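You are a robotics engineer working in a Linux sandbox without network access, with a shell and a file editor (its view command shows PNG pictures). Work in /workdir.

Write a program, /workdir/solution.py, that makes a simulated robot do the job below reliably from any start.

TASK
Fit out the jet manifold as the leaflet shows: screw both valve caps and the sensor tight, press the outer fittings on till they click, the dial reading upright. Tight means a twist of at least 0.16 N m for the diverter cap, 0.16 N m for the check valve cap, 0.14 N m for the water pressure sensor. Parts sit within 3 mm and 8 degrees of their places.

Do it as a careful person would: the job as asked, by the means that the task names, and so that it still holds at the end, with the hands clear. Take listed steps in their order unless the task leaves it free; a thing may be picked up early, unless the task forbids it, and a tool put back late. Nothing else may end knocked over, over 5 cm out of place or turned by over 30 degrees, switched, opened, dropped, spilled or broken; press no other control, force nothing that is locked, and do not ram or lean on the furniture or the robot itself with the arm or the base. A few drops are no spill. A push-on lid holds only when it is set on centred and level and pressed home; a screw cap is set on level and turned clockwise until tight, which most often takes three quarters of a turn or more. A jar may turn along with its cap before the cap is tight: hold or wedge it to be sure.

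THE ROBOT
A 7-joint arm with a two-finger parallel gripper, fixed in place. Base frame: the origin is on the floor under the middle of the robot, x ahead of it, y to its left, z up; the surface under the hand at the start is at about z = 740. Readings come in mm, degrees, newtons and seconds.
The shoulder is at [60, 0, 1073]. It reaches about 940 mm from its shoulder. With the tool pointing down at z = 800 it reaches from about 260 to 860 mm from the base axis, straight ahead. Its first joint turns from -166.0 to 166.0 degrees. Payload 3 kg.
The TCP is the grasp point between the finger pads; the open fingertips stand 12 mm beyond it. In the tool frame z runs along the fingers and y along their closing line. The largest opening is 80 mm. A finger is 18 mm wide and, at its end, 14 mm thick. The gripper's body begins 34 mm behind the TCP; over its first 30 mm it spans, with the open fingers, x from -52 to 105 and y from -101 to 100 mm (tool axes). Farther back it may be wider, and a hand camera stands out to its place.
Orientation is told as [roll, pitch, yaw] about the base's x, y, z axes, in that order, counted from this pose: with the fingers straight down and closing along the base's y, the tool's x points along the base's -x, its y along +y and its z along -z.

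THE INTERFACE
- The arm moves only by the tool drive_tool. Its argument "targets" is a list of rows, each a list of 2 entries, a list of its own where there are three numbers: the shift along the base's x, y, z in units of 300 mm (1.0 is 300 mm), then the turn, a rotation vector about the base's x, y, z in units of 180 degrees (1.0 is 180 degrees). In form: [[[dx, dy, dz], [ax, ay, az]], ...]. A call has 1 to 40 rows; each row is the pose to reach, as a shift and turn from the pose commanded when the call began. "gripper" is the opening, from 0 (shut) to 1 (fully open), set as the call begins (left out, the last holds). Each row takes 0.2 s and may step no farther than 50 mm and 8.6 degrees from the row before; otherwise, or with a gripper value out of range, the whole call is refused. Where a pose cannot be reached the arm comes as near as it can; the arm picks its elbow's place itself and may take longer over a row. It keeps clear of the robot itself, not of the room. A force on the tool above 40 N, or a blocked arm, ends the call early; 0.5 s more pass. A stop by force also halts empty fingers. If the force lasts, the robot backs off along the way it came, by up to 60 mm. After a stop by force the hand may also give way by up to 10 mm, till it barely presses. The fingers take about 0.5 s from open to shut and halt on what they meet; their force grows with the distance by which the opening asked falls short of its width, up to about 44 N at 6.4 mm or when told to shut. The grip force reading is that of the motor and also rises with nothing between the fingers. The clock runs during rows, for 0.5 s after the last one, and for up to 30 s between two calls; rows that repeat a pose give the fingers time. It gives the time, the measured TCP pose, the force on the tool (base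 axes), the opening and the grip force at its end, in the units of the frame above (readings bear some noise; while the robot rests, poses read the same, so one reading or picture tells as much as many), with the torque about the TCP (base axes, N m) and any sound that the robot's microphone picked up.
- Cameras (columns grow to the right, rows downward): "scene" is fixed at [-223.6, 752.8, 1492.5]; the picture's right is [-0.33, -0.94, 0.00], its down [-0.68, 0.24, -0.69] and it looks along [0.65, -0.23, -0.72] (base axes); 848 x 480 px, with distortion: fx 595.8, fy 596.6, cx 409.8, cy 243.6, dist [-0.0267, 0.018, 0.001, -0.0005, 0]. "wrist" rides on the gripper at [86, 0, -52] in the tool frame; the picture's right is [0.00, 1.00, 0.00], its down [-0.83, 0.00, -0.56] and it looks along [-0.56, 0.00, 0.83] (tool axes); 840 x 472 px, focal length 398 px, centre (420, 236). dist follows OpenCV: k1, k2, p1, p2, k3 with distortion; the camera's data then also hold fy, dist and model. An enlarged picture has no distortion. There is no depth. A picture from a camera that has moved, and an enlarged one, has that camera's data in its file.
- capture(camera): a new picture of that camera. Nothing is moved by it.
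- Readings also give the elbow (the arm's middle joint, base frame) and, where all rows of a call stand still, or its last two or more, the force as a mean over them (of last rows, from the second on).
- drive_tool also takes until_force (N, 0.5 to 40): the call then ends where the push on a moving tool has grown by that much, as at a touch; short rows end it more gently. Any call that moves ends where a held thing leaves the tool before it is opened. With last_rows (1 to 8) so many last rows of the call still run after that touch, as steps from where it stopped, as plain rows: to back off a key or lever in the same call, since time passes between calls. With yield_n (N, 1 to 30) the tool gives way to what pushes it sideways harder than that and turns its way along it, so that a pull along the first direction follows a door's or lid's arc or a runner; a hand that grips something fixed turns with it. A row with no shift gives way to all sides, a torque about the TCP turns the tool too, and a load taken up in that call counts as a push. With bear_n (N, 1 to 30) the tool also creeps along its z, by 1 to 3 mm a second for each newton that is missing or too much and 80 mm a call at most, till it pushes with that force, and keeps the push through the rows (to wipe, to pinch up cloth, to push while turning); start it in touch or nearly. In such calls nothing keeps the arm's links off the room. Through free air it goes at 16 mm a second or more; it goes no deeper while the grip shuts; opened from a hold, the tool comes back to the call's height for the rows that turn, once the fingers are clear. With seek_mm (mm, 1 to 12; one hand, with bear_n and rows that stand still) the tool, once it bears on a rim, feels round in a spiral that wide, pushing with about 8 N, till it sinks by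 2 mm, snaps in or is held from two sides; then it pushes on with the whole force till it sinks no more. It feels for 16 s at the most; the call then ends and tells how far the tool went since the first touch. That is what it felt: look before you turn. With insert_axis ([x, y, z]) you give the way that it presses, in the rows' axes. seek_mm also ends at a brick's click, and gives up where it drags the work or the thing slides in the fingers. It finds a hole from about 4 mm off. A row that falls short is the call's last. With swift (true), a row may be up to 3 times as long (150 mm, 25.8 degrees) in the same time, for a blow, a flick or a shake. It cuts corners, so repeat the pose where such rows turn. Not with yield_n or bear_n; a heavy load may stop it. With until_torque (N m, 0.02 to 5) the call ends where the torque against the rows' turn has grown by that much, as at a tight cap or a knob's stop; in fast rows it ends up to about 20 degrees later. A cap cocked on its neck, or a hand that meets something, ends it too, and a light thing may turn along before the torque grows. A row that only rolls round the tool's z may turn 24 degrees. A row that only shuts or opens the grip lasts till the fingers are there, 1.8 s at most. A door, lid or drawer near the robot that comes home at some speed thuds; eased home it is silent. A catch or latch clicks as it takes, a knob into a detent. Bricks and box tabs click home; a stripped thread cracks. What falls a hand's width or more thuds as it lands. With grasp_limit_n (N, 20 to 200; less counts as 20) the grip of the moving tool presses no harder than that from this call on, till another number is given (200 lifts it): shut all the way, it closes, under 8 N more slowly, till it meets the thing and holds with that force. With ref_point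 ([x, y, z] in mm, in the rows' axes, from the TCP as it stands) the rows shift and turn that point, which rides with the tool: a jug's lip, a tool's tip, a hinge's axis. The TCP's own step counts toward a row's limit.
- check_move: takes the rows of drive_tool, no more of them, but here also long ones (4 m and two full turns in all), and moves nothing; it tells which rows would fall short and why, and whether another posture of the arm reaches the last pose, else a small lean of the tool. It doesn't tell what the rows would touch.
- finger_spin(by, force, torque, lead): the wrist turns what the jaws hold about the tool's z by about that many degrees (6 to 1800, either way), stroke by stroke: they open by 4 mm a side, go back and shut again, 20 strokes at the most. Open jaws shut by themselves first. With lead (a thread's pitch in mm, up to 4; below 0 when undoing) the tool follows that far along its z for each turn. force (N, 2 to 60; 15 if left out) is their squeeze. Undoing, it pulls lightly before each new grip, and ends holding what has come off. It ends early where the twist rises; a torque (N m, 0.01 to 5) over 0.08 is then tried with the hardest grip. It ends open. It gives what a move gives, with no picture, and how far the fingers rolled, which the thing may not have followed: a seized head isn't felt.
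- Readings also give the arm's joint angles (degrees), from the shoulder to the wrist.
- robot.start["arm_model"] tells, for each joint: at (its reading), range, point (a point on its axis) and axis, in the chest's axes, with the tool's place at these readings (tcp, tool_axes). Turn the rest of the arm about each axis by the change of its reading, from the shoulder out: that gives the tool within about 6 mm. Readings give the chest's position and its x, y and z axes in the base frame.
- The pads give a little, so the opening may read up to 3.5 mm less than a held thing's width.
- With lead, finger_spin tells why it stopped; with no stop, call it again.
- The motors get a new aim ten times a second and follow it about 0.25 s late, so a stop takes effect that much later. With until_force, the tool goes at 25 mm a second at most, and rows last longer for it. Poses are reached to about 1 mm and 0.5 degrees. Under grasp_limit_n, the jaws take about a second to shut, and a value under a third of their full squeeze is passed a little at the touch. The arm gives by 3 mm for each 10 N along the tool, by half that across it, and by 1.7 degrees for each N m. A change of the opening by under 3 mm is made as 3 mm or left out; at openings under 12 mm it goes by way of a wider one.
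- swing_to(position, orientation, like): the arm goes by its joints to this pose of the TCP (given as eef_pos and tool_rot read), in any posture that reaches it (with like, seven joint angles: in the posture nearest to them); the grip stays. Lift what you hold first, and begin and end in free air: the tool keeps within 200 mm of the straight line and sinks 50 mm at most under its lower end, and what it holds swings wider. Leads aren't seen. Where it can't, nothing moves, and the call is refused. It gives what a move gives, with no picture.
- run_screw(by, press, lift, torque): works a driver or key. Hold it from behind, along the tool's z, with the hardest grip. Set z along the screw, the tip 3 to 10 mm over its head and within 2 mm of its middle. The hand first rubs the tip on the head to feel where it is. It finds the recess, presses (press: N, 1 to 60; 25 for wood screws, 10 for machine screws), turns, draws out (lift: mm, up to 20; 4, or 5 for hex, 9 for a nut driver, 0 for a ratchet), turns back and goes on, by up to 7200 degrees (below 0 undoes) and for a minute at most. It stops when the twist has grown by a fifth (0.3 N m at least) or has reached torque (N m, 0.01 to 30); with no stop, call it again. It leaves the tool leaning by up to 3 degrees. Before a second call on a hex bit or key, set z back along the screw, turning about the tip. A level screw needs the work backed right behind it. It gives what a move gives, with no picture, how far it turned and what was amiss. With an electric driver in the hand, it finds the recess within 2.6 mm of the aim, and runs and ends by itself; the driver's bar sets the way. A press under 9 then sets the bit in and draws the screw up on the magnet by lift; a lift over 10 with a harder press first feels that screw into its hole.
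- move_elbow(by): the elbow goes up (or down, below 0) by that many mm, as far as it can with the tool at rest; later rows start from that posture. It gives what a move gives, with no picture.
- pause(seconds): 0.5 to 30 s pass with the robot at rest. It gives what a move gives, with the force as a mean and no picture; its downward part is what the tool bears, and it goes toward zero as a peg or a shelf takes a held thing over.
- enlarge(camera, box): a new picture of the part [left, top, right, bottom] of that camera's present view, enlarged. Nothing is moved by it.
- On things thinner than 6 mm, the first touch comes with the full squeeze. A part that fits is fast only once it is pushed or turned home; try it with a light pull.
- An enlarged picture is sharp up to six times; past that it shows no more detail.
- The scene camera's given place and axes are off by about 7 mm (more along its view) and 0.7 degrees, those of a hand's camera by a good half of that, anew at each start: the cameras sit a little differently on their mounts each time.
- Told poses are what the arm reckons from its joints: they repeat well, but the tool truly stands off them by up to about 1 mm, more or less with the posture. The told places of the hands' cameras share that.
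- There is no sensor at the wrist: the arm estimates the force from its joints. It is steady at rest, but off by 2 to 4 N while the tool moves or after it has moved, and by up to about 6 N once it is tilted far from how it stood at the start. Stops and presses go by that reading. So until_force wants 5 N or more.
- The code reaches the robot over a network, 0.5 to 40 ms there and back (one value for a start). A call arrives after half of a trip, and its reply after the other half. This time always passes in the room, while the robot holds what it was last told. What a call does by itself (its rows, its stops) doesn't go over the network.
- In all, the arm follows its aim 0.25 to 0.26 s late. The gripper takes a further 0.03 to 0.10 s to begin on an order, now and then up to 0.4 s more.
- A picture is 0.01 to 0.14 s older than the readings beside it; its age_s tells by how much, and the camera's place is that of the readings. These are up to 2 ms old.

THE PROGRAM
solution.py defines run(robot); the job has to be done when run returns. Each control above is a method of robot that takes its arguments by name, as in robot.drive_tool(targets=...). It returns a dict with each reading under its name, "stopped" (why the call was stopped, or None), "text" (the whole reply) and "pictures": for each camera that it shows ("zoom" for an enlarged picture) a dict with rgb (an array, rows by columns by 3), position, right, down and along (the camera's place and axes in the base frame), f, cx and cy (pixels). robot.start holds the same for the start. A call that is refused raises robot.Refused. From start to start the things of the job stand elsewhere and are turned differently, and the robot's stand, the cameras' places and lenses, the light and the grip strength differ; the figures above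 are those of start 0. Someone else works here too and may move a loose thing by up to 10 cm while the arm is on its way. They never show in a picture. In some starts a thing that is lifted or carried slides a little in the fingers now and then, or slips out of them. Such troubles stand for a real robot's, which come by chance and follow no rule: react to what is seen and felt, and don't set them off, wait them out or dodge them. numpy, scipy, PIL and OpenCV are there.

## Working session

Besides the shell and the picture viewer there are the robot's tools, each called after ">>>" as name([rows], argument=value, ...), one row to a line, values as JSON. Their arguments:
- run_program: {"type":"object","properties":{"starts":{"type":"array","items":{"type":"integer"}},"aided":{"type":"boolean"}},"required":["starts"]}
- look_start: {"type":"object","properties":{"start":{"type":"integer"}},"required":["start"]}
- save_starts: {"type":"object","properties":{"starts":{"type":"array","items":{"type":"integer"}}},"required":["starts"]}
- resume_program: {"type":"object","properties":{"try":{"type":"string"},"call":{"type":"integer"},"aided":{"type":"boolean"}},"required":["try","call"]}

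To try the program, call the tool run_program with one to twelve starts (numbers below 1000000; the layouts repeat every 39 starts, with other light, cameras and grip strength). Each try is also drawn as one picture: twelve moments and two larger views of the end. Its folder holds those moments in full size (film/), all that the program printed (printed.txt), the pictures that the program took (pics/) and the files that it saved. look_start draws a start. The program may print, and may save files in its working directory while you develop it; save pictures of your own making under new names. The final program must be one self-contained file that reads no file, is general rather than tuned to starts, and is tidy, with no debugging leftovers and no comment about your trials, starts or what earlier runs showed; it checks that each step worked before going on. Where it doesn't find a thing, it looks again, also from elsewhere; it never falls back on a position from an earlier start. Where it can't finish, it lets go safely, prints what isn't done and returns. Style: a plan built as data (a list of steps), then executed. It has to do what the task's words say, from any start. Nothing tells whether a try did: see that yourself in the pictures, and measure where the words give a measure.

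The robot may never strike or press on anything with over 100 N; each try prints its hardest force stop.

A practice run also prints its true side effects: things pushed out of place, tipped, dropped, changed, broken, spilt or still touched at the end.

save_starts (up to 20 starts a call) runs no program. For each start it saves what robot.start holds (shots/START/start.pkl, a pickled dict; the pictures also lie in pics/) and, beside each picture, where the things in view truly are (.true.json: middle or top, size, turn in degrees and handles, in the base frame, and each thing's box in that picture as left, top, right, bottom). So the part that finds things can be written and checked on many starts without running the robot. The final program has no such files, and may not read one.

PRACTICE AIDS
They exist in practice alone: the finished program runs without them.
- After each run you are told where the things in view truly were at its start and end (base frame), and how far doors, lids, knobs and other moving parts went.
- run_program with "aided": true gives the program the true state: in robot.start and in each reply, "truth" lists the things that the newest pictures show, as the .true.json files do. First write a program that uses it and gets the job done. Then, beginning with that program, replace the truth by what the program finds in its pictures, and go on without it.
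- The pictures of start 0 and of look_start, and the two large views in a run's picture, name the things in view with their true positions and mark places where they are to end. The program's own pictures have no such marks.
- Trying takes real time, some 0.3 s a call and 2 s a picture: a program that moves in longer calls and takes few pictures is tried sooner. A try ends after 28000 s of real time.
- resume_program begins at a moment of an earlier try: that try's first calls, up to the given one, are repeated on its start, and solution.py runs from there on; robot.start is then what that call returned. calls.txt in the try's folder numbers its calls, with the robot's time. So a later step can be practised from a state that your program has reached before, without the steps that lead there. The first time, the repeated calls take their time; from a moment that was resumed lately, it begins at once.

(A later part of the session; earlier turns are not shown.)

```bash
cd /workdir; cat src/d_picture.py src/e_planner.py src/f_locate.py
```

```text
# ---------------------------------------------------------------- pictures

# A colour is one or two shades. A shade: its hue (red less green, blue less green) and its log
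# brightness beside the table's, then how far these spread along the hue, across it, in brightness.
GLARE = (.001, -.008, .60, .008, .007, .22)
COLOURS = {
    "table": [(-.051, -.040, -.10, .008, .006, .35)],
    "navy": [(-.066, .053, -.40, .015, .009, .27)],
    "wood": [(.090, -.105, -.05, .018, .011, .30)],
    "white": [(.004, -.028, .05, .010, .007, .40), GLARE],
    "cream": [(.006, -.036, .25, .009, .008, .28), GLARE],
    "grey": [(-.014, .003, -.08, .006, .006, .12), (-.026, -.011, -.55, .010, .007, .20)],
    "black": [(-.007, -.001, -.68, .007, .007, .17), (-.028, -.020, -1.2, .016, .008, .22)],
    "chrome": [(-.008, -.006, .10, .008, .008, .30), GLARE],
    "wire": [(-.025, -.025, -.20, .030, .022, .90)],
    "brass": [(.060, -.185, -.45, .035, .022, .40)],
    "yellow": [(.039, -.310, -.05, .055, .012, .35)],
    "orange": [(.185, -.205, -.15, .050, .022, .33)],
    "red": [(.345, .018, -.35, .065, .014, .35)],
    "green": [(-.250, -.163, -.45, .055, .010, .28)],
    "sky": [(-.160, .095, .10, .025, .010, .25)],
}


def likeness(shades, colour):
    """From 0 to 1, how well shades go with a colour; wire also has to look finely striped."""
    nearest = np.inf
    for red, blue, light, along, across, spread in COLOURS[colour]:
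        c, s = unit(np.array([red, blue]))
        off = (shades[..., :3] - np.float32([red, blue, light])) @ np.float32(
            [[c / along, -s / across, 0], [s / along, c / across, 0], [0, 0, 1 / spread]])
        nearest = np.minimum(nearest, np.einsum("...i,...i", off, off))
    striped = np.clip(shades[..., 3] / .14 - .5, 0, 1) if colour == "wire" else 1
    return striped / (1 + np.square(nearest / 9))


def table_colour(rgb):
    """The table's colour in a picture, or None where too little of the table shows."""
    pixels = cv2.blur(rgb, (3, 3)).reshape(-1, 3)[::7] + 1.
    hue = np.log(pixels[:, ::2] / pixels[:, 1:2])
    green = ((hue.sum(1) < -.14) & (hue < [-.04, .02]).all(1) & (hue > [-.45, -.35]).all(1)
             & (pixels[:, 1] > 50))
    if green.any():
        green &= (abs(hue - np.median(hue[green], 0)) < .05).all(1)
    return np.median(pixels[green], 0) if green.mean() > .03 else None


def shades_of(rgb, table):
    """Each pixel's hue, its log brightness beside that of the table near it, and its stripes."""
    scaled = cv2.GaussianBlur(np.float32(rgb * ([.84, 1, .88] / table)), (0, 0), .6)
    glare = (rgb > (225, 248, 205)).all(2)
    scaled[glare] = scaled[glare, 1:2]
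    total = scaled.sum(2) + .3
    light, disc = np.log(total / 3), cv2.getStructuringElement(cv2.MORPH_ELLIPSE, (9, 9))
    stripes = sum(cv2.morphologyEx(light, way, disc) for way in (cv2.MORPH_TOPHAT, cv2.MORPH_BLACKHAT))
    for way in (cv2.MORPH_CLOSE, cv2.MORPH_OPEN):
        stripes = cv2.morphologyEx(stripes, way, disc)
    shades = np.dstack([(scaled[..., 0] - scaled[..., 1]) / total,
                        (scaled[..., 2] - scaled[..., 1]) / total, light, stripes])
    green = np.float32(likeness(shades[::8, ::8], "table") > .6)
    near, weight = (cv2.GaussianBlur(layer, (0, 0), 6) for layer in (light[::8, ::8] * green, green))
    shades[..., 2] -= cv2.resize(near / (weight + .03), rgb.shape[1::-1])
    return shades


class Picture:
    """A picture without distortion, its colours told against the table's."""

    def __init__(self, data, table):
        self.told = pose(data["position"], np.stack([data["right"], data["down"], data["along"]], 1))
        self.focal, self.centre = data["f"], np.array([data["cx"], data["cy"]]) - .5
        rgb = data["rgb"]
        if "dist" in data:
            lens = np.array([[self.focal, 0, self.centre[0]], [0, self.focal, self.centre[1]], Z])
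            real = lens.copy()
            real[1, 1] = data["fy"]
            rgb = cv2.undistort(rgb, real, np.array(data["dist"]), None, lens)
        self.size = np.array(rgb.shape[1::-1])
        self.table = table_colour(rgb)
        if self.table is None:
            self.table = table
        self.shades = shades_of(rgb, self.table)
        self.camera = self.told
        self.open = np.ones(rgb.shape[:2], np.uint8)     # where the hand is not in the way

    def project(self, points, camera=None):
        camera = self.camera if camera is None else camera
        local = (points - camera[:3, 3]) @ camera[:3, :3]
        return self.centre + self.focal * local[..., :2] / np.maximum(local[..., 2:], 10)

    def outline(self, corners):
        """Pixels that span a convex thing, as far as it lies before the camera."""
        depths = (corners - self.camera[:3, 3]) @ self.camera[:3, 2:3] - 11
        seen = depths[:, 0] > 0
        near, far = corners[seen, None], corners[~seen]
        cuts = near + (far - near) * depths[seen, None] / (depths[seen, None] - depths[~seen])
        return self.project(np.vstack([corners[seen], cuts.reshape(-1, 3)]))

    def distance(self, points):
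        return np.linalg.norm(points - self.camera[:3, 3], axis=-1)

    def shows(self, pixels):
        cells = np.int32(np.clip(pixels + .5, 0, self.size - 1))
        inside = ((pixels >= 0) & (pixels <= self.size - 1)).all(-1)
        return inside & (self.open[cells[..., 1], cells[..., 0]] > 0)

    def sample(self, pixels):
        """Shades at pixels (n, m, 2)."""
        return cv2.remap(self.shades, np.float32(pixels), None, cv2.INTER_LINEAR,
                         borderMode=cv2.BORDER_REPLICATE)


def fill(canvas, pixels, value):
    if len(pixels):
        hull = cv2.convexHull(np.int32(pixels * 16 + .5))
        cv2.fillConvexPoly(canvas, hull, value, cv2.LINE_8, 4)


# ---------------------------------------------------------------- choosing how to hold and move

# A hold: the tool's pose, that pose in the part's frame once the pads have shut, the part's
# width there, the opening to come with, the posture to look from, and the cost of it all.
Holds = namedtuple("Holds", "tool grasp width opening joints cost")
Move = namedtuple("Move", "pick grasp width opening pick_joints goal place_joints cost")
LOOK_BACK = 70      # how far the hand stands back along its fingers for a close look


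def square_holds(part, height):
    """Tool poses that close square across a part's axis, all round it and at all slants."""
    if lies(part.pose):
        level = heading_of(np.cross(Z, part.pose[:3, 2]) @ part.pose[:3, :3]) - 90
        angles = grid(level + grid((0, 180), range(-24, 25, 8)).sum(1), range(-180, 180, 3))
    else:
        angles = grid(range(0, 360, 45 if part.kind is HANDWHEEL else 10), range(-180, 180, 6))
    rots = about(Z, angles[:, 0]) @ about(Y, angles[:, 1]) @ DOWN
    return part.pose @ pose(Z * height - rots[:, :, 2] * PAD, rots)


def skew_holds(part, seed, count=12000):
    """Tool poses that close on a part aslant, or on its ends; good enough to shift it."""
    length = part.kind.length
    low, high = (8, length - 8) if lies(part.pose) else part.kind.grips[0][0] + np.array([-1, 1])
    *angles, height, aside = np.random.default_rng(seed).uniform(
        (0, -50, -24, low, -4), (360, 50, 24, high, 4), (count, 5)).T
    rots = about(Z, angles[0]) @ about(Y, angles[1]) @ about(X, angles[2]) @ DOWN
    tools = pose(carry(part.pose, np.outer(height, Z)), rots) @ pose(np.outer(aside, X) - Z * PAD)
    skew = abs(rots[:, :, 1] @ part.pose[:3, 2])
    return tools[(skew < .72) | (skew > .95) & (abs(height - length / 2) < 4)]


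def shut_on(part, tools):
    """The grasps that come of shutting the pads, which turn the part into line with them."""
    local = inverse(tools) @ part.pose
    axis, foot = local[:, :3, 2], local[:, :3, 3]
    endwise = abs(axis[:, 1:2]) > .8
    lined = unit(axis * np.where(endwise, Y, X + Z))
    height = np.where(endwise, part.kind.length / 2, ((Z * PAD - foot) * axis).sum(1, keepdims=True))
    swing = np.cross(axis, lined)
    rots = turn(np.degrees(swing / np.sinc(np.arcsin(np.linalg.norm(swing, axis=1)) / np.pi)[:, None]))
    return inverse(pose((foot + axis * height) * (X + Z) - lined * height, rots @ local[:, :3, :3]))


def spans(tools, points, edge=0):
    """How wide pads, grown by edge, must open round these points; 100 where the palm is in the way."""
    x, y, z = np.moveaxis(carry(inverse(tools), points), 2, 0)
    return 2 * np.where((z < -31) & (x > -55), 50, abs(y) * (abs(x) < 9 + edge) * (z < TIP + edge)).max(1)


def holds_on(part, heights, skew):
    """Tool poses, grasps, widths, openings and costs of the holds that the room allows."""
    families = [(square_holds(part, height), 2 * (radius + slack), k + price)
                for k, (height, radius) in enumerate(part.kind.grips)
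                for slack, price in ((8, 0), (4, 1))]
    if skew:
        families += [(skew_holds(part, opening), opening, 4) for opening in (28, 36, 46, 60, 80)]
    skin = part.kind.skin[::5]
    points = carry(part.pose, skin)
    floor, found = points[:, 2].min(), []
    for tool, opening, price in families:
        tool = tool[lean_of(tool) > 129]
        up = unit(Z - tool[:, :3, 1] * tool[:, 2:3, 1])
        lift = np.maximum(floor + 2.2 - carry(tool, fingers(opening))[..., 2].min(1), 0)
        tool[:, :3, 3] += up * (lift / up[:, 2])[:, None]
        fits = (lift < 5.5) & (abs(opening - 15 - spans(tool, points)) < 8.5)
        tool, lift = tool[fits], lift[fits]
        askew = tool[:, :3, 1] @ part.pose[:3, 2]
        cost = (price + lift / 5 + ((180 - lean_of(tool)) / 35) ** 2 + (tool[:, 2, 1] * 4) ** 2
                + 12 * askew ** 2 * (1 - askew ** 2))
        for back, share in ((0, 1), (20, .1), (45, .1), (LOOK_BACK, .1)):
            free = np.isfinite(cost)
            cost[free] += share * heights.risk(tool[free] @ pose(-Z * back), opening)
        free = np.isfinite(cost)
        grasp = shut_on(part, tool[free])
        inner, outer = (spans(grasp, skin, edge) for edge in (-2, 2))
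        found.append((tool[free], grasp, inner.round(), np.full(free.sum(), opening),
                      cost[free] + np.minimum(outer - inner, 4)))
    return map(np.concatenate, zip(*found))


def cheapest(costs, traits):
    """Of each set of choices whose traits round alike, the cheapest; in the order of their cost."""
    order = np.argsort(costs)
    keys = np.rint(traits[order]) @ np.pi ** np.arange(traits.shape[1])
    return order[np.sort(np.unique(keys, return_index=True)[1])]


class Planner:
    def __init__(self, arm):
        self.arm, self.kinematics = arm, arm.kinematics

    def postures(self, tools, heights, seed=None):
        """Postures for these tool poses, and what they cost; infinite where there is none."""
        joints, reached = self.kinematics.inverse(self.arm.frame @ tools, seed)
        links = carry(inverse(self.arm.frame), self.kinematics.links(joints))
        spare = np.minimum(joints - self.kinematics.low, self.kinematics.high - joints)
        cost = (np.maximum(1 - spare / 25, 0).sum(1) + np.maximum(1 - joints[:, 5] / 15, 0) / 2
                + np.maximum(1 - joints[:, 3] / 50, 0) * 3)
        return joints, np.where(reached & (heights.room(links) >= 10), cost, np.inf)

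    def strokes(self, tools, aways, heights):
        """Postures at aways, from which the arm can go straight to tools; and their cost."""
        joints, cost = self.postures(tools, heights)
        away_joints, away_cost = self.postures(aways, heights, joints)
        smooth = abs(away_joints - joints).max(1) < 45
        return away_joints, np.where(smooth, (cost + away_cost) / 2, np.inf)

    def picks(self, part, heights, skew, hand=None):
        """The best holds of all sorts that the arm can reach, or None."""
        tools, grasps, widths, openings, cost = holds_on(part, heights, skew)
        if not len(cost):
            return None
        if hand is not None:
            apart = turn_of(tools[:, :3, :3] @ hand[:3, :3].T)
            cost += np.minimum(np.linalg.norm(apart, axis=1) / 10, 1.5)
        best = cheapest(cost, np.c_[tools[:, :3, ::2].reshape(-1, 6) * 14, widths])[:1000]
        joints, effort = self.strokes(tools[best], tools[best] @ pose(-Z * LOOK_BACK), heights)
        free = np.isfinite(effort)
        best = best[free]
        return Holds(tools[best], grasps[best], widths[best], openings[best], joints[free],
                     cost[best] + effort[free]) if len(best) else None

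    def move(self, holds, goals, prices, rise, heights):
        """The cheapest pair of a hold and a goal that is come to from rise above it, or None."""
        hold, goal = np.nonzero((holds.grasp[:, :3, 2] @ goals[:, 2, :3].T < -.37) & (prices < np.inf))
        tools = goals[goal] @ holds.grasp[hold]
        cost = holds.cost[hold] + prices[goal] + ((180 - lean_of(tools)) / 35) ** 2
        keep = cheapest(cost, np.c_[tools[:, :3, ::2].reshape(-1, 6) * 10, goals[goal, :3, 3],
                                    holds.width[hold] / 3])[:6000]
        for width in np.unique(holds.width):
            some = keep[holds.width[hold[keep]] == width]
            cost[some] += heights.risk(tools[some], width + 7)
        keep = keep[np.argsort(cost[keep])]
        keep = keep[np.isfinite(cost[keep])]
        for start in range(0, min(len(keep), 1000), 200):
            some = keep[start:start + 200]
            joints, effort = self.strokes(tools[some], raised(tools[some], rise), heights)
            best = np.argmin(cost[some] + effort)
            if np.isfinite(effort[best]):
                k = some[best]
                return Move(*(column[hold[k]] for column in holds[:5]), goals[goal[k]],
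                            joints[best], cost[k] + effort[best])
        return None
# ---------------------------------------------------------------- finding the manifold

# The edges of its bores: x, y, height, radius.
BORES = ((0, 0, 70.8, 20.85), (64, 0, 70.8, 14.87), *((x, 0, 70.8, 9.82) for x in PORTS))
TABLE_HEIGHT = 740


def descend(cost, start, steps, rounds=7):
    """A low point of cost near start, by steps along each axis that halve as they fail."""
    best, steps = np.array(start, float), np.diag(np.array(steps, float))
    lowest = cost(best)
    for _ in range(rounds):
        for _ in range(12):
            before = lowest
            for step in steps:
                for trial in (best + step, best - step):
                    value = cost(trial)
                    if value < lowest:
                        best, lowest = trial, value
                        break
            if lowest == before:
                break
        steps /= 2
    return best, lowest


def sight_manifold(picture):
    """The manifold's rough pose in the base frame, and how well the picture shows it there."""
    shrink, middle = 4, pose([88, 0, 0])
    layers = {"table": block((-78, 254), (-96, 96), (0, 0), None).corners, "navy": PLATE.corners,
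              "white": np.vstack([s.corners[::3] for s in PIPE])}
    like = {colour: cv2.resize(likeness(picture.shades, colour), None, fx=1 / shrink,
                               fy=1 / shrink, interpolation=cv2.INTER_AREA) for colour in layers}

    def placed(guess):
        return pose([*guess[:2], TABLE_HEIGHT], about(Z, guess[2])) @ inverse(middle)

    def cost(guess):
        labels, frame = np.zeros(like["navy"].shape, np.uint8), placed(guess)
        for label, corners in enumerate(layers.values(), 1):
            pixels = picture.project(carry(frame, corners), picture.told)
            fill(labels, (pixels + .5) / shrink - .5, label)
        return -picture.shows(pixels).mean() * np.prod([
            cv2.mean(like[colour], np.uint8(labels == label))[0]
            for label, colour in enumerate(layers, 1)])

    places = grid(range(-1000, 1000, 25), range(-1000, 1000, 25), [TABLE_HEIGHT + 8])
    pixels = picture.project(places, picture.told)
    keep = picture.shows(pixels) & (abs(np.hypot(*places.T[:2]) - 675) < 325)
    if not keep.any():
        return None, 0
    near = np.prod([cv2.GaussianBlur(like[colour], (0, 0), blur * 1000 / max(
        picture.told[2, 3] - TABLE_HEIGHT, 500)) for colour, blur in zip(layers, (8, 4, 2.5))], 0)
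    columns, rows = np.int32(pixels[keep] / shrink).T
    guesses = [(*place[:2], heading_of(place) - 90 + off) for off in range(-60, 61, 12)
               for place in places[keep][np.argsort(-near[rows, columns])[:400]]]
    best, lowest = descend(cost, min(guesses, key=cost), (12, 12, 4), 4)
    return placed(best), -lowest


def bores_in(picture, bores, reach):
    """How far from where they should be, within reach (mm), some bores are seen; how clearly."""
    inner, outer = (picture.project(np.vstack([circle(radius + off, height, 40) + [x, y, 0]
                                               for x, y, height, radius in bores]))
                    for off in (-.7, .7))
    step = reach * picture.focal / picture.distance(np.mean(bores, 0)[:3]) / 24
    shift = np.zeros(2)
    for count in (24, 4, 4):
        shifts = shift + grid(*[range(-count, count + 1)] * 2) * step
        dark, light = (picture.sample(ring + shifts[:, None])[..., 2] for ring in (inner, outer))
        contrast = np.clip(light - dark, -.1, .4).mean(1)
        shift, step = shifts[contrast.argmax()], step / 3.5
    return shift, contrast.max() * picture.shows(outer).all()


def calibrate(pictures, frame):
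    """From the bores in several pictures of the hand's camera: the manifold's pose, how that
    camera sits off its told place, and the misfit in pixels."""
    def unpack(values):
        return (frame @ pose(values[6:9], about(Z, values[9])),
                pose(values[:3], turn(values[3:6])))

    def misfit(values):
        manifold, mount = unpack(values)
        return np.concatenate([
            *(picture.project(carry(manifold, [bore[:3]])[0], picture.told @ mount) - pixel
              for picture, bore, pixel in seen),
            values[:3] / 20, values[3:6] / 2, values[8:9] * 2])

    values = np.zeros(10)
    for reach in (25, 6, 2, 1):
        manifold, mount = unpack(values)
        seen = []
        for picture in pictures:
            picture.camera = inverse(manifold) @ picture.told @ mount
            for bores in [BORES] if reach > 10 else [[bore] for bore in BORES]:
                shift, contrast = bores_in(picture, bores, reach)
                seen += [(picture, bore, picture.project(np.array(bore[:3])) + shift)
                         for bore in bores if contrast > .05]
        if len(seen) < 12:
            return frame, pose(), np.inf
        fit = least_squares(misfit, values, loss="soft_l1", f_scale=.5, x_scale="jac")
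        values = fit.x
    return *unpack(values), np.percentile(abs(fit.fun[:-7]), 80)




def sight_leaflet(pictures):
    """Where the leaflet's foot is and how it is turned, from the edges of its white margin."""
    rim = np.array([*((x, 0, 0) for x in range(-210, 211, 10)),
                    *((x, z * .69, z) for x in (-212.5, 212.5) for z in range(5, 100, 5))])
    outward = np.where(rim[:, 2:] > 0, np.sign(rim) * X, -Y)
    inward = np.where(rim[:, 2:] > 0, -outward, (0, .6, .8))
    greens = [likeness(picture.shades, "table") for picture in pictures]

    def contrast(guesses):
        frames = pose(guesses * (1, 1, 0), about(Z, guesses[:, 2]))
        total = 0
        for picture, green in zip(pictures, greens):
            pixels = [picture.project(carry(frames, rim + way * 4)) for way in (outward, inward)]
            outer, inner = (cv2.remap(green, np.float32(p), None, cv2.INTER_LINEAR) for p in pixels)
            total += ((outer - inner) * picture.shows(pixels[0]) * picture.shows(pixels[1])).mean(1)
        return total / len(pictures)

    guesses = grid(range(0, 181, 6), range(145, 211, 4), np.arange(-6, 6.1, 1.5))
    near = guesses[contrast(guesses).argmax()] + grid(range(-6, 7), range(-5, 6), (-1, -.5, 0, .5, 1))
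    scores = contrast(near)
    return near[scores > .95 * scores.max()].mean(0), scores.max()
```

```bash
cd /workdir; cat src/g_arm.py src/h_eyes.py src/i_find.py
```

```text
# ---------------------------------------------------------------- driving the arm

class Mishap(Exception):
    """Something went otherwise than planned; what was being done may be tried anew."""


class Arm:
    """The robot's controls, with poses told in the manifold's frame."""

    def __init__(self, robot):
        self.robot, self.kinematics, self.frame = robot, Kinematics(robot.start), pose()
        self.heard = ""
        self.note(robot.start)
        self.aim = self.measured
        self.load = np.zeros((0, 3))        # points on what is held, in the tool's frame

    def note(self, reply):
        rot = Rotation.from_euler("xyz", reply["tool_rot"], degrees=True).as_matrix()
        self.measured = pose(reply["eef_pos"], rot @ DOWN)
        self.joints, self.width = np.array(reply["joint angles"]), reply["grip_width"]
        self.force = np.array(reply.get("mean force", reply["wrist_force"]))
        self.stopped = reply["stopped"]
        self.heard += str(reply.get("heard", ""))

    @property
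    def tool(self):
        return inverse(self.frame) @ self.measured

    @property
    def target(self):
        return inverse(self.frame) @ self.aim

    def drive(self, goal, step=40, hold=0, opening=None, **options):
        """Go straight to a pose, by steps of so many mm; tell whether nothing stopped the arm."""
        goal = self.frame @ goal
        shift, spin = (goal - self.aim)[:3, 3], turn_of(goal[:3, :3] @ self.aim[:3, :3].T)
        count = math.ceil(max(np.linalg.norm(shift) / step, np.linalg.norm(spin) / 8, 1))
        count = min(count, 40 - hold)
        shares = np.minimum(np.arange(1, count + hold + 1) / count, 1)
        if opening is not None:
            options["gripper"] = float(min(opening / 80, 1))
        self.note(self.robot.drive_tool(targets=[
            [(shift * share / 300).tolist(), (spin * share / 180).tolist()] for share in shares],
            **options))
        self.aim = self.measured if self.stopped else goal
        return not self.stopped

    def go(self, goal, **options):
        """Go straight through free air, and make sure of arriving."""
        if not self.drive(goal, **options) or gap(self.tool, goal) > 4:
            raise Mishap(self.stopped or "the arm fell short")

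    def grip(self, opening):
        self.drive(self.target, opening=opening, hold=1)

    def rest(self):
        self.note(self.robot.pause(seconds=.5))

    def feel_in(self):
        """Feel round for the hole under the held part, and sink into it."""
        self.drive(self.tool, hold=2, bear_n=8, seek_mm=4, insert_axis=[0, 0, -1])
        self.aim = self.measured

    def spin(self, by, torque):
        """One clockwise stroke of the fingers; tell how far they rolled and if the twist rose."""
        reply = self.robot.finger_spin(by=int(by), force=15, torque=torque, lead=3)
        self.note(reply)
        self.aim = self.measured
        return reply["fingers rolled"], "rose to the torque" in str(self.stopped)

    def swing(self, goal, joints, halvings=2):
        """Go by the joints to a pose; in stages where the robot finds no way by itself."""
        aim = self.frame @ goal
        angles = Rotation.from_matrix(aim[:3, :3] @ DOWN).as_euler("xyz", degrees=True)
        try:
            self.note(self.robot.swing_to(position=aim[:3, 3].tolist(), like=joints.tolist(),
                                          orientation=angles.tolist()))
        except self.robot.Refused:
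            if not halvings:
                return self.go(goal)
            half = (self.joints + joints) / 2
            stage = inverse(self.frame) @ self.kinematics.forward(half[None])[2][0]
            self.swing(stage, half, halvings - 1)
            return self.swing(goal, joints, halvings - 1)
        arrived = not self.stopped and gap(self.measured, aim) < 4
        self.aim = aim if arrived else self.measured
        if not arrived:
            raise Mishap(self.stopped or "the arm fell short")

    def clear(self, postures, heights):
        """Whether hand, load and links keep off the room as the joints go through postures."""
        joints = np.vstack([np.linspace(a, b, 25) for a, b in zip(postures, postures[1:])])
        local = inverse(self.frame)
        hand = carry(local @ self.kinematics.forward(joints)[2],
                     np.vstack([fingers(self.width), PALM, self.load]))
        links = carry(local, self.kinematics.links(joints))
        return min(heights.room(hand - Z * 8).min(), heights.room(links).min()) >= 10

    def travel(self, goal, joints, heights):
        """Rise as far as need be, swing over and sink to a pose."""
        ends, seeds, route = np.stack([self.tool, goal]), np.stack([self.joints, joints]), None
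        for height in (0, 140, 170, 200, 240, 290, 350):
            tops = raised(ends, np.maximum(height - ends[:, 2, 3], 0))
            postures, reached = self.kinematics.inverse(self.frame @ tops, seeds)
            if reached.all() or route is None:
                route = tops, postures
                if self.clear(postures, heights):
                    break
        tops, postures = route
        if gap(tops[0], self.tool) > 1:
            self.go(tops[0])
        self.swing(tops[1], postures[1])
        if gap(tops[1], goal) > 1:
            self.go(goal)
# ---------------------------------------------------------------- looking

# The views of a survey: the point looked at, the heading and dip of the gaze, the distance.
SURVEY = (((88, 0, 40), 90, 70, 380), ((20, 40, 30), 25, 62, 330), ((-20, -180, 0), 90, 80, 350),
          ((260, -180, 0), 90, 80, 350), ((170, 40, 30), 155, 62, 330),
          ((260, 110, 0), 90, 72, 330), ((-30, 110, 0), 90, 72, 330))
CLOSE_VIEWS = (((70, 0, 72), 0, 56, 190), ((105, 0, 72), 90, 56, 190),
               ((140, 0, 72), 180, 56, 190), ((105, 0, 72), 270, 56, 190))
WIDER_VIEWS = (((120, -280, 0), 90, 85, 380), ((-90, -250, 0), 130, 75, 330),
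               ((380, -250, 0), 50, 75, 330), ((370, 40, 0), 60, 75, 330),
               ((-110, 0, 0), 120, 80, 300), ((30, 60, 0), 270, 80, 280),
               ((190, 60, 0), 270, 80, 280), ((90, -60, 10), 90, 60, 250))


class Eyes:
    """Takes pictures with the hand's camera and tells their places in the manifold's frame."""

    def __init__(self, arm, planner):
        self.arm, self.planner = arm, planner
        pictures = arm.robot.start["pictures"]
        self.scene = Picture(pictures["scene"], np.array([146., 178, 164]))
        first = Picture(pictures["wrist"], self.scene.table)
        self.table, self.seat = first.table, inverse(arm.measured) @ first.told
        self.mount = pose()

    def place(self, picture):
        picture.camera = inverse(self.arm.frame) @ picture.told @ self.mount
        return picture

    def overview(self):
        return Picture(self.arm.robot.capture(camera="scene")["pictures"]["scene"], self.scene.table)

    def shoot(self):
        self.arm.rest()
        picture = Picture(self.arm.robot.capture(camera="wrist")["pictures"]["wrist"], self.table)
        self.table = picture.table
        for finger in np.split(fingers(self.arm.width), 2):
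            padded = (finger[:, None] + grid(*[(-1.5, 1.5)] * 3)).reshape(-1, 3)
            fill(picture.open, picture.project(padded, self.seat @ self.mount), 0)
        return self.place(picture)

    def view(self, point, heading, dip, distance):
        """The tool's pose from which its camera gazes at a point."""
        rot = about(Z, heading) @ about(Y, dip - 56) @ DOWN
        return pose(point - rot @ (self.seat[:3, 2] * distance + self.seat[:3, 3]), rot)

    def look(self, point, heading, dip, distance, heights):
        """A picture from the view that is nearest to the one asked and that the arm can reach."""
        changes = grid(range(-60, 61, 15), (0, -8, -16, 10), (0, 40, -40))
        tools = np.stack([self.view(np.array(point, float), *change + (heading, dip, distance))
                          for change in changes])
        joints, cost = self.planner.postures(tools, heights)
        cost += np.linalg.norm(changes / (25, 8, 40), axis=1) + 3 * heights.risk(tools, 80)
        if not np.isfinite(cost.min()):
            raise Mishap("no view can be reached")
        self.arm.travel(tools[cost.argmin()], joints[cost.argmin()], heights)
        return self.shoot()
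# ---------------------------------------------------------------- finding the parts

# What else a known surface may pass for, in its shade or its gloss.
PASSES_FOR = {"white": ("cream",), "brass": ("black",)}


def hides(solid, place, camera):
    """Whether a solid would stand before a thing at that place, where the two overlap."""
    nearest = (np.clip(place, solid.corners.min(0), solid.corners.max(0)) * .9
               + solid.corners.mean(0) * .1)
    return (camera - nearest) @ (nearest - place) > 0


def contour(kind, eye):
    """Points on the edges of a part that show from eye, and points a little farther along them."""
    pairs = []
    for (low, _, start), (high, _, end) in (s.corners[[0, -24]] for s in kind.solids if s.colour):
        for ring in (circle(low, start, int(2.5 * low)), circle(high, end, int(2.5 * high))):
            pairs.append((ring, ring + np.cross(Z, ring) / 50))
        line = np.linspace([low, 0, start], [high, 0, end], int(end - start) // 2 + 2)
        aside = np.degrees(np.arccos(min(low / np.hypot(*eye[:2]), 1)))
        for rot in about(Z, heading_of(eye) + np.array([-aside, aside])):
            pairs.append((line[1:-1] @ rot.T, line[2:] @ rot.T))
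    points, nexts = map(np.vstack, zip(*pairs))
    rays = points[:, None] + unit(eye - points)[:, None] * np.arange(1.5, 60, 1.5)[:, None]
    shows = (np.hypot(rays[..., 0], rays[..., 1]) > kind.radius(rays[..., 2]) - .1).all(1)
    return points[shows], nexts[shows]


class Patch:
    """The piece of a picture round a place, with what is known to stand there."""

    def __init__(self, picture, place, reach, known):
        self.picture, self.gains = picture, {}
        self.scale = picture.focal / max((place - picture.camera[:3, 3]) @ picture.camera[:3, 2], 50)
        span = picture.project(place + grid(*[(-reach, reach)] * 3) * .8)
        self.corner, end = (np.int32(np.clip(p, 0, picture.size)) for p in (span.min(0), span.max(0)))
        box = np.s_[self.corner[1]:end[1], self.corner[0]:end[0]]
        self.shades = picture.shades[box]
        self.seen, self.explained = (np.zeros(self.shades.shape[:2], np.float32) for _ in range(2))
        if not self.seen.size:
            return
        colours, labels = [None, *COLOURS], np.zeros(self.seen.shape, np.uint8)
        known = sorted(known, key=lambda solid: -picture.distance(solid.corners.mean(0)))
        for solid in (TABLE, PLATE, LABEL, STAND, *known):
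            fill(labels, picture.outline(solid.corners) - self.corner, colours.index(solid.colour))
        self.bare = picture.open[box].copy()
        for solid in known:
            if hides(solid, place, picture.camera[:3, 3]):
                fill(self.bare, picture.outline(solid.corners) - self.corner, 0)
        self.seen[(labels > 0) & (self.bare > 0)] = 1
        for label in np.unique(labels[labels > 0]):
            where = cv2.dilate(np.uint8(labels == label), np.ones((3, 3))) > 0
            for colour in (colours[label], *PASSES_FOR.get(colours[label], ())):
                self.explained[where] = np.maximum(self.explained[where],
                                                   likeness(self.shades[where], colour))

    def sees(self, points):
        pixels = np.float32(self.picture.project(points.reshape(1, -1, 3)) - self.corner)
        return cv2.remap(self.bare, pixels, None, cv2.INTER_NEAREST).reshape(points.shape[:-1]) > 0

    def sight(self, place):
        """How much of the close surroundings of a place is seen."""
        return self.seen.size and self.sees(place + grid(*[(-10, 0, 10)] * 3)).mean()

    def gain(self, colour):
        """How much better each pixel goes with a colour than with what is known to be there."""
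        if colour not in self.gains:
            rival = .35 if colour == "wire" else np.maximum(self.explained, .35)
            gain = self.seen * (likeness(self.shades, colour) - rival if colour else 0)
            self.gains[colour] = gain.clip(0) if colour == "chrome" else gain
        return self.gains[colour]

    def outline(self, kind, frame):
        """For each pixel, which of a part's solids shows there, counted from 1."""
        labels = np.zeros(self.seen.shape, np.uint8)
        level = (self.picture.camera - frame)[:3, 3] @ frame[:3, 2]
        for k in np.argsort(-abs(kind.levels - level)):
            pixels = self.picture.project(carry(frame, kind.solids[k].corners))
            fill(labels, pixels - self.corner, int(k) + 1)
        return labels

    def weigh(self, kind, frame):
        """The gain over a part's outline, and how much of that outline is seen; in mm²."""
        labels = self.outline(kind, frame)
        gain = sum(self.gain(s.colour)[labels == k].sum() for k, s in enumerate(kind.solids, 1))
        return np.array([gain, self.seen[labels > 0].sum()]) / self.scale ** 2

    def edges(self, kind, frame, reach):
        """For points on a part's edges: how far off (mm) an edge is seen within about reach, how
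        plainly, and how that would change as the part shifts, or turns about its middle."""
        eye = carry(inverse(frame), self.picture.camera[None, :3, 3])[0]
        points, nexts = (carry(frame, some) for some in contour(kind, eye))
        pixels = self.picture.project(points)
        across = unit(self.picture.project(nexts) - pixels)[:, ::-1] * (1, -1)
        steps = np.arange(-2 * reach * self.scale - 2, 2 * reach * self.scale + 2.1, .5)
        shades = self.picture.sample(pixels[:, None] + across[:, None] * steps[:, None])[..., :3]
        change = np.linalg.norm((shades[:, 4:] - shades[:, :-4]) / (.025, .025, .25), axis=2)
        peak = change >= np.maximum(np.roll(change, 1, 1), np.roll(change, -1, 1))
        offs = steps[2:-2] / self.scale
        plain = peak * change / (change + .7) * np.exp(-np.square(offs / reach) / 2)
        pull = np.stack([((self.picture.project(points + way) - pixels) * across).sum(1)
                         for way in np.eye(3)], 1) / self.scale
        arms = np.radians(points - carry(frame, [kind.heart]))
        return np.c_[offs[plain.argmax(1)], plain.max(1), pull, np.cross(arms, pull)][self.sees(points)]


class Evidence:
    """What the pictures that show a place best tell about a part near it."""

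    def __init__(self, pictures, kind, place, known, slack=14, count=5):
        near = [p for p in pictures if p.shows(p.project(place + grid(*[(-9, 9)] * 3))).any()]
        patches = [Patch(p, place, kind.reach + slack, known) for p in near]
        patches.sort(key=lambda patch: -patch.sight(place) * patch.scale)
        self.kind, self.patches = kind, [p for p in patches[:count] if p.sight(place) > .1]

    def weigh(self, frame):
        return sum((patch.weigh(self.kind, frame) for patch in self.patches), np.zeros(2))

    def score(self, frame):
        """The area that a part at this pose explains, by the picture."""
        return self.weigh(frame)[0] / max(len(self.patches), 1)

    def fit(self, frame):
        """The gain by the area: 0.65 where all goes with the part, below 0 where little does."""
        gain, area = self.weigh(frame)
        return gain / (area + 50)

    def shifted(self, frame, motion):
        """A pose after a motion: a shift, and a turn about the part's middle."""
        middle = pose(carry(frame, [self.kind.heart])[0])
        return middle @ pose(motion[:3], turn(motion[3:])) @ inverse(middle) @ frame

    def adjust(self, frame, motions, rounds=4):
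        """The pose near a given one that fits the colours seen."""
        amounts, _ = descend(lambda amounts: -self.score(self.shifted(frame, amounts @ motions)),
                             np.zeros(len(motions)), np.ones(len(motions)), rounds)
        return self.shifted(frame, amounts @ motions)

    def slide(self, frame, by=4, rounds=4):
        """The best pose near a given one, as the part slides on what it rests on."""
        motions = np.diag([by, by, 0, 0, 0, 3. * by])[[0, 1, 5] if lies(frame) else [0, 1]]
        return self.adjust(frame, motions, rounds)

    def trace(self, frame, motions):
        """The pose near a given one that fits the edges seen, and how plainly they are seen.
        Each of the motions is as much as is to be expected of its sort."""
        amounts, now, plain = np.zeros(len(motions)), frame, np.zeros(1)
        for reach in (3, 2, 1.4, 1, .7, .7) if self.patches else ():
            edges = np.vstack([patch.edges(self.kind, now, reach) for patch in self.patches])
            offs, plain, slope = edges[:, 0], edges[:, 1], edges[:, 2:] @ motions.T
            offs = offs + slope @ amounts
            for _ in range(4):
                weights = plain ** 2 / (1 + np.square((offs - slope @ amounts) / reach * 2)) ** 2
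                amounts = np.linalg.solve(slope.T * weights @ slope + np.eye(len(motions)),
                                          slope.T * weights @ offs)
            now = self.shifted(frame, amounts @ motions)
        return now, plain.sum() / (len(plain) + 5)

    def settle(self, place):
        """The best resting pose near a place; unusual rests are tried where the usual fits ill."""
        best = []
        for lean in self.kind.rests:
            middle = place
            for by in (5, 2):
                frames = [resting(self.kind, *middle[:2], heading, lean)
                          for heading in range(0, 360, 20 if lean % 180 else 360)]
                frame = self.slide(max(frames, key=self.score), by, 2)
                middle = Part(self.kind, frame).middle
            best.append((self.score(frame) * (.93 if best else 1), frame))
            if self.fit(frame) > .45:
                break
        return max(best, key=lambda pair: pair[0])[1]

    def sharpen(self, frame):
        """A resting pose made exact by the edges, a lying part being tried either way round."""
        if not lies(frame):
            return self.trace(frame, np.diag([3, 3, .2, 0, 0, 0])[:3])
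        other = self.slide(rested(self.kind, self.shifted(frame, np.r_[0, 0, 0, 0, 0, 180])), 3, 3)
        return max((self.trace(guess, np.diag([3, 3, .4, 2, 2, 8])) for guess in (frame, other)),
                   key=lambda found: found[1] + self.fit(found[0]) / 2)

    def spin(self, frame):
        """The pose turned round its axis as the part's mark shows, and how plainly it shows."""
        mark, period = self.kind.mark, 360 // self.kind.folds
        spun = pose(rot=about(Z, range(360)))
        points = carry(spun, mark.on)
        normals = Z if mark.on[0, 2] > self.kind.length - 3 else unit(points * (1, 1, 0))
        sums = np.zeros((2, 360))
        for patch in self.patches:
            picture = patch.picture
            eye = carry(inverse(frame), picture.camera[None, :3, 3])[0]
            weights = np.maximum((unit(eye - points) * normals).sum(2) - .25, 0) * patch.scale
            weights *= patch.sees(carry(frame @ spun, mark.on))
            on, off = (picture.sample(picture.project(carry(frame @ spun, some)))[..., mark.channel]
                       for some in (mark.on, mark.off))
            sums += (weights * np.sqrt(abs(on - off))).mean(1), weights.mean(1)
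        total, weight = gaussian_filter1d(sums.reshape(2, -1, period).sum(1), 2, mode="wrap")
        profile = (total - weight * total.sum() / (weight.sum() + 1e-6)) / np.sqrt(weight + .1)
        return frame @ spun[profile.argmax()], profile.max()


def likely_places(pictures, kinds, known):
    """For each kind, the places where the pictures together show most of its colours."""
    places = grid(range(-196, 480, 4), range(-412, 240, 4)).reshape(169, -1, 2)
    sums = {kind: np.zeros((2, *places.shape[:2]), np.float32) for kind in kinds}
    for picture in pictures:
        free = picture.open.copy()
        for solid in known:
            fill(free, picture.outline(solid.corners), 0)
        shades, free = picture.shades[::2, ::2], free[::2, ::2]
        floor = np.max([likeness(shades, c) for c in ("table", "navy", "wood")], 0)
        for kind in kinds:
            colours = {s.colour for s in kind.solids} - {"black", "brass", None}
            like = np.max([likeness(shades, c) for c in colours or {"black"}], 0)
            gain = (like - floor * (kind is not SPRING)).clip(-.1) * free
            layers = cv2.GaussianBlur(np.dstack([gain, np.float32(free)]), (0, 0), 2.5)
            height = kind.heart[2] if kind.rests[0] == 0 else 13
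            pixels = picture.project(np.dstack([places, np.full(places.shape[:2], height)]))
            sums[kind] += np.moveaxis(cv2.remap(layers, np.float32(pixels / 2), None,
                                                cv2.INTER_LINEAR), 2, 0)
    leads = {}
    for kind, (gain, weight) in sums.items():
        mean = cv2.GaussianBlur(gain / (weight + 1), (0, 0), 1.5)
        peaks = (mean == cv2.dilate(mean, np.ones((9, 9)))) & (mean > .04)
        leads[kind] = places[peaks][np.argsort(-mean[peaks])[:8]]
    return leads


def find_parts(pictures, wanted, known):
    """Parts of the wanted kinds, the plainest first, each hiding or explaining what it covers."""
    def judged(kind, place, frame=None):
        evidence = Evidence(pictures, kind, place, known)
        part = Part(kind, evidence.settle(place) if frame is None else frame)
        return evidence.score(part.pose), evidence, part

    wanted, known, found = list(wanted), list(known), []
    leads = [judged(kind, np.array([*place, 15]))
             for kind, places in likely_places(pictures, set(wanted), known).items()
             for place in places]
    while leads := [lead for lead in leads if lead[2].kind in wanted and lead[0] > 20]:
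        leads.sort(key=lambda lead: lead[0])
        _, evidence, part = leads.pop()
        part.pose, plain = evidence.sharpen(part.pose)
        if plain < .27 or evidence.fit(part.pose) < .1:
            continue
        if part.kind.mark:
            part.pose, _ = evidence.spin(part.pose)
        found.append(part)
        wanted.remove(part.kind)
        known += part.solids
        leads = [judged(other.kind, other.middle, other.pose)
                 if np.linalg.norm(other.middle - part.middle) < part.kind.reach + other.kind.reach
                 else (score, view, other) for score, view, other in leads if other.kind in wanted]
    return found
```

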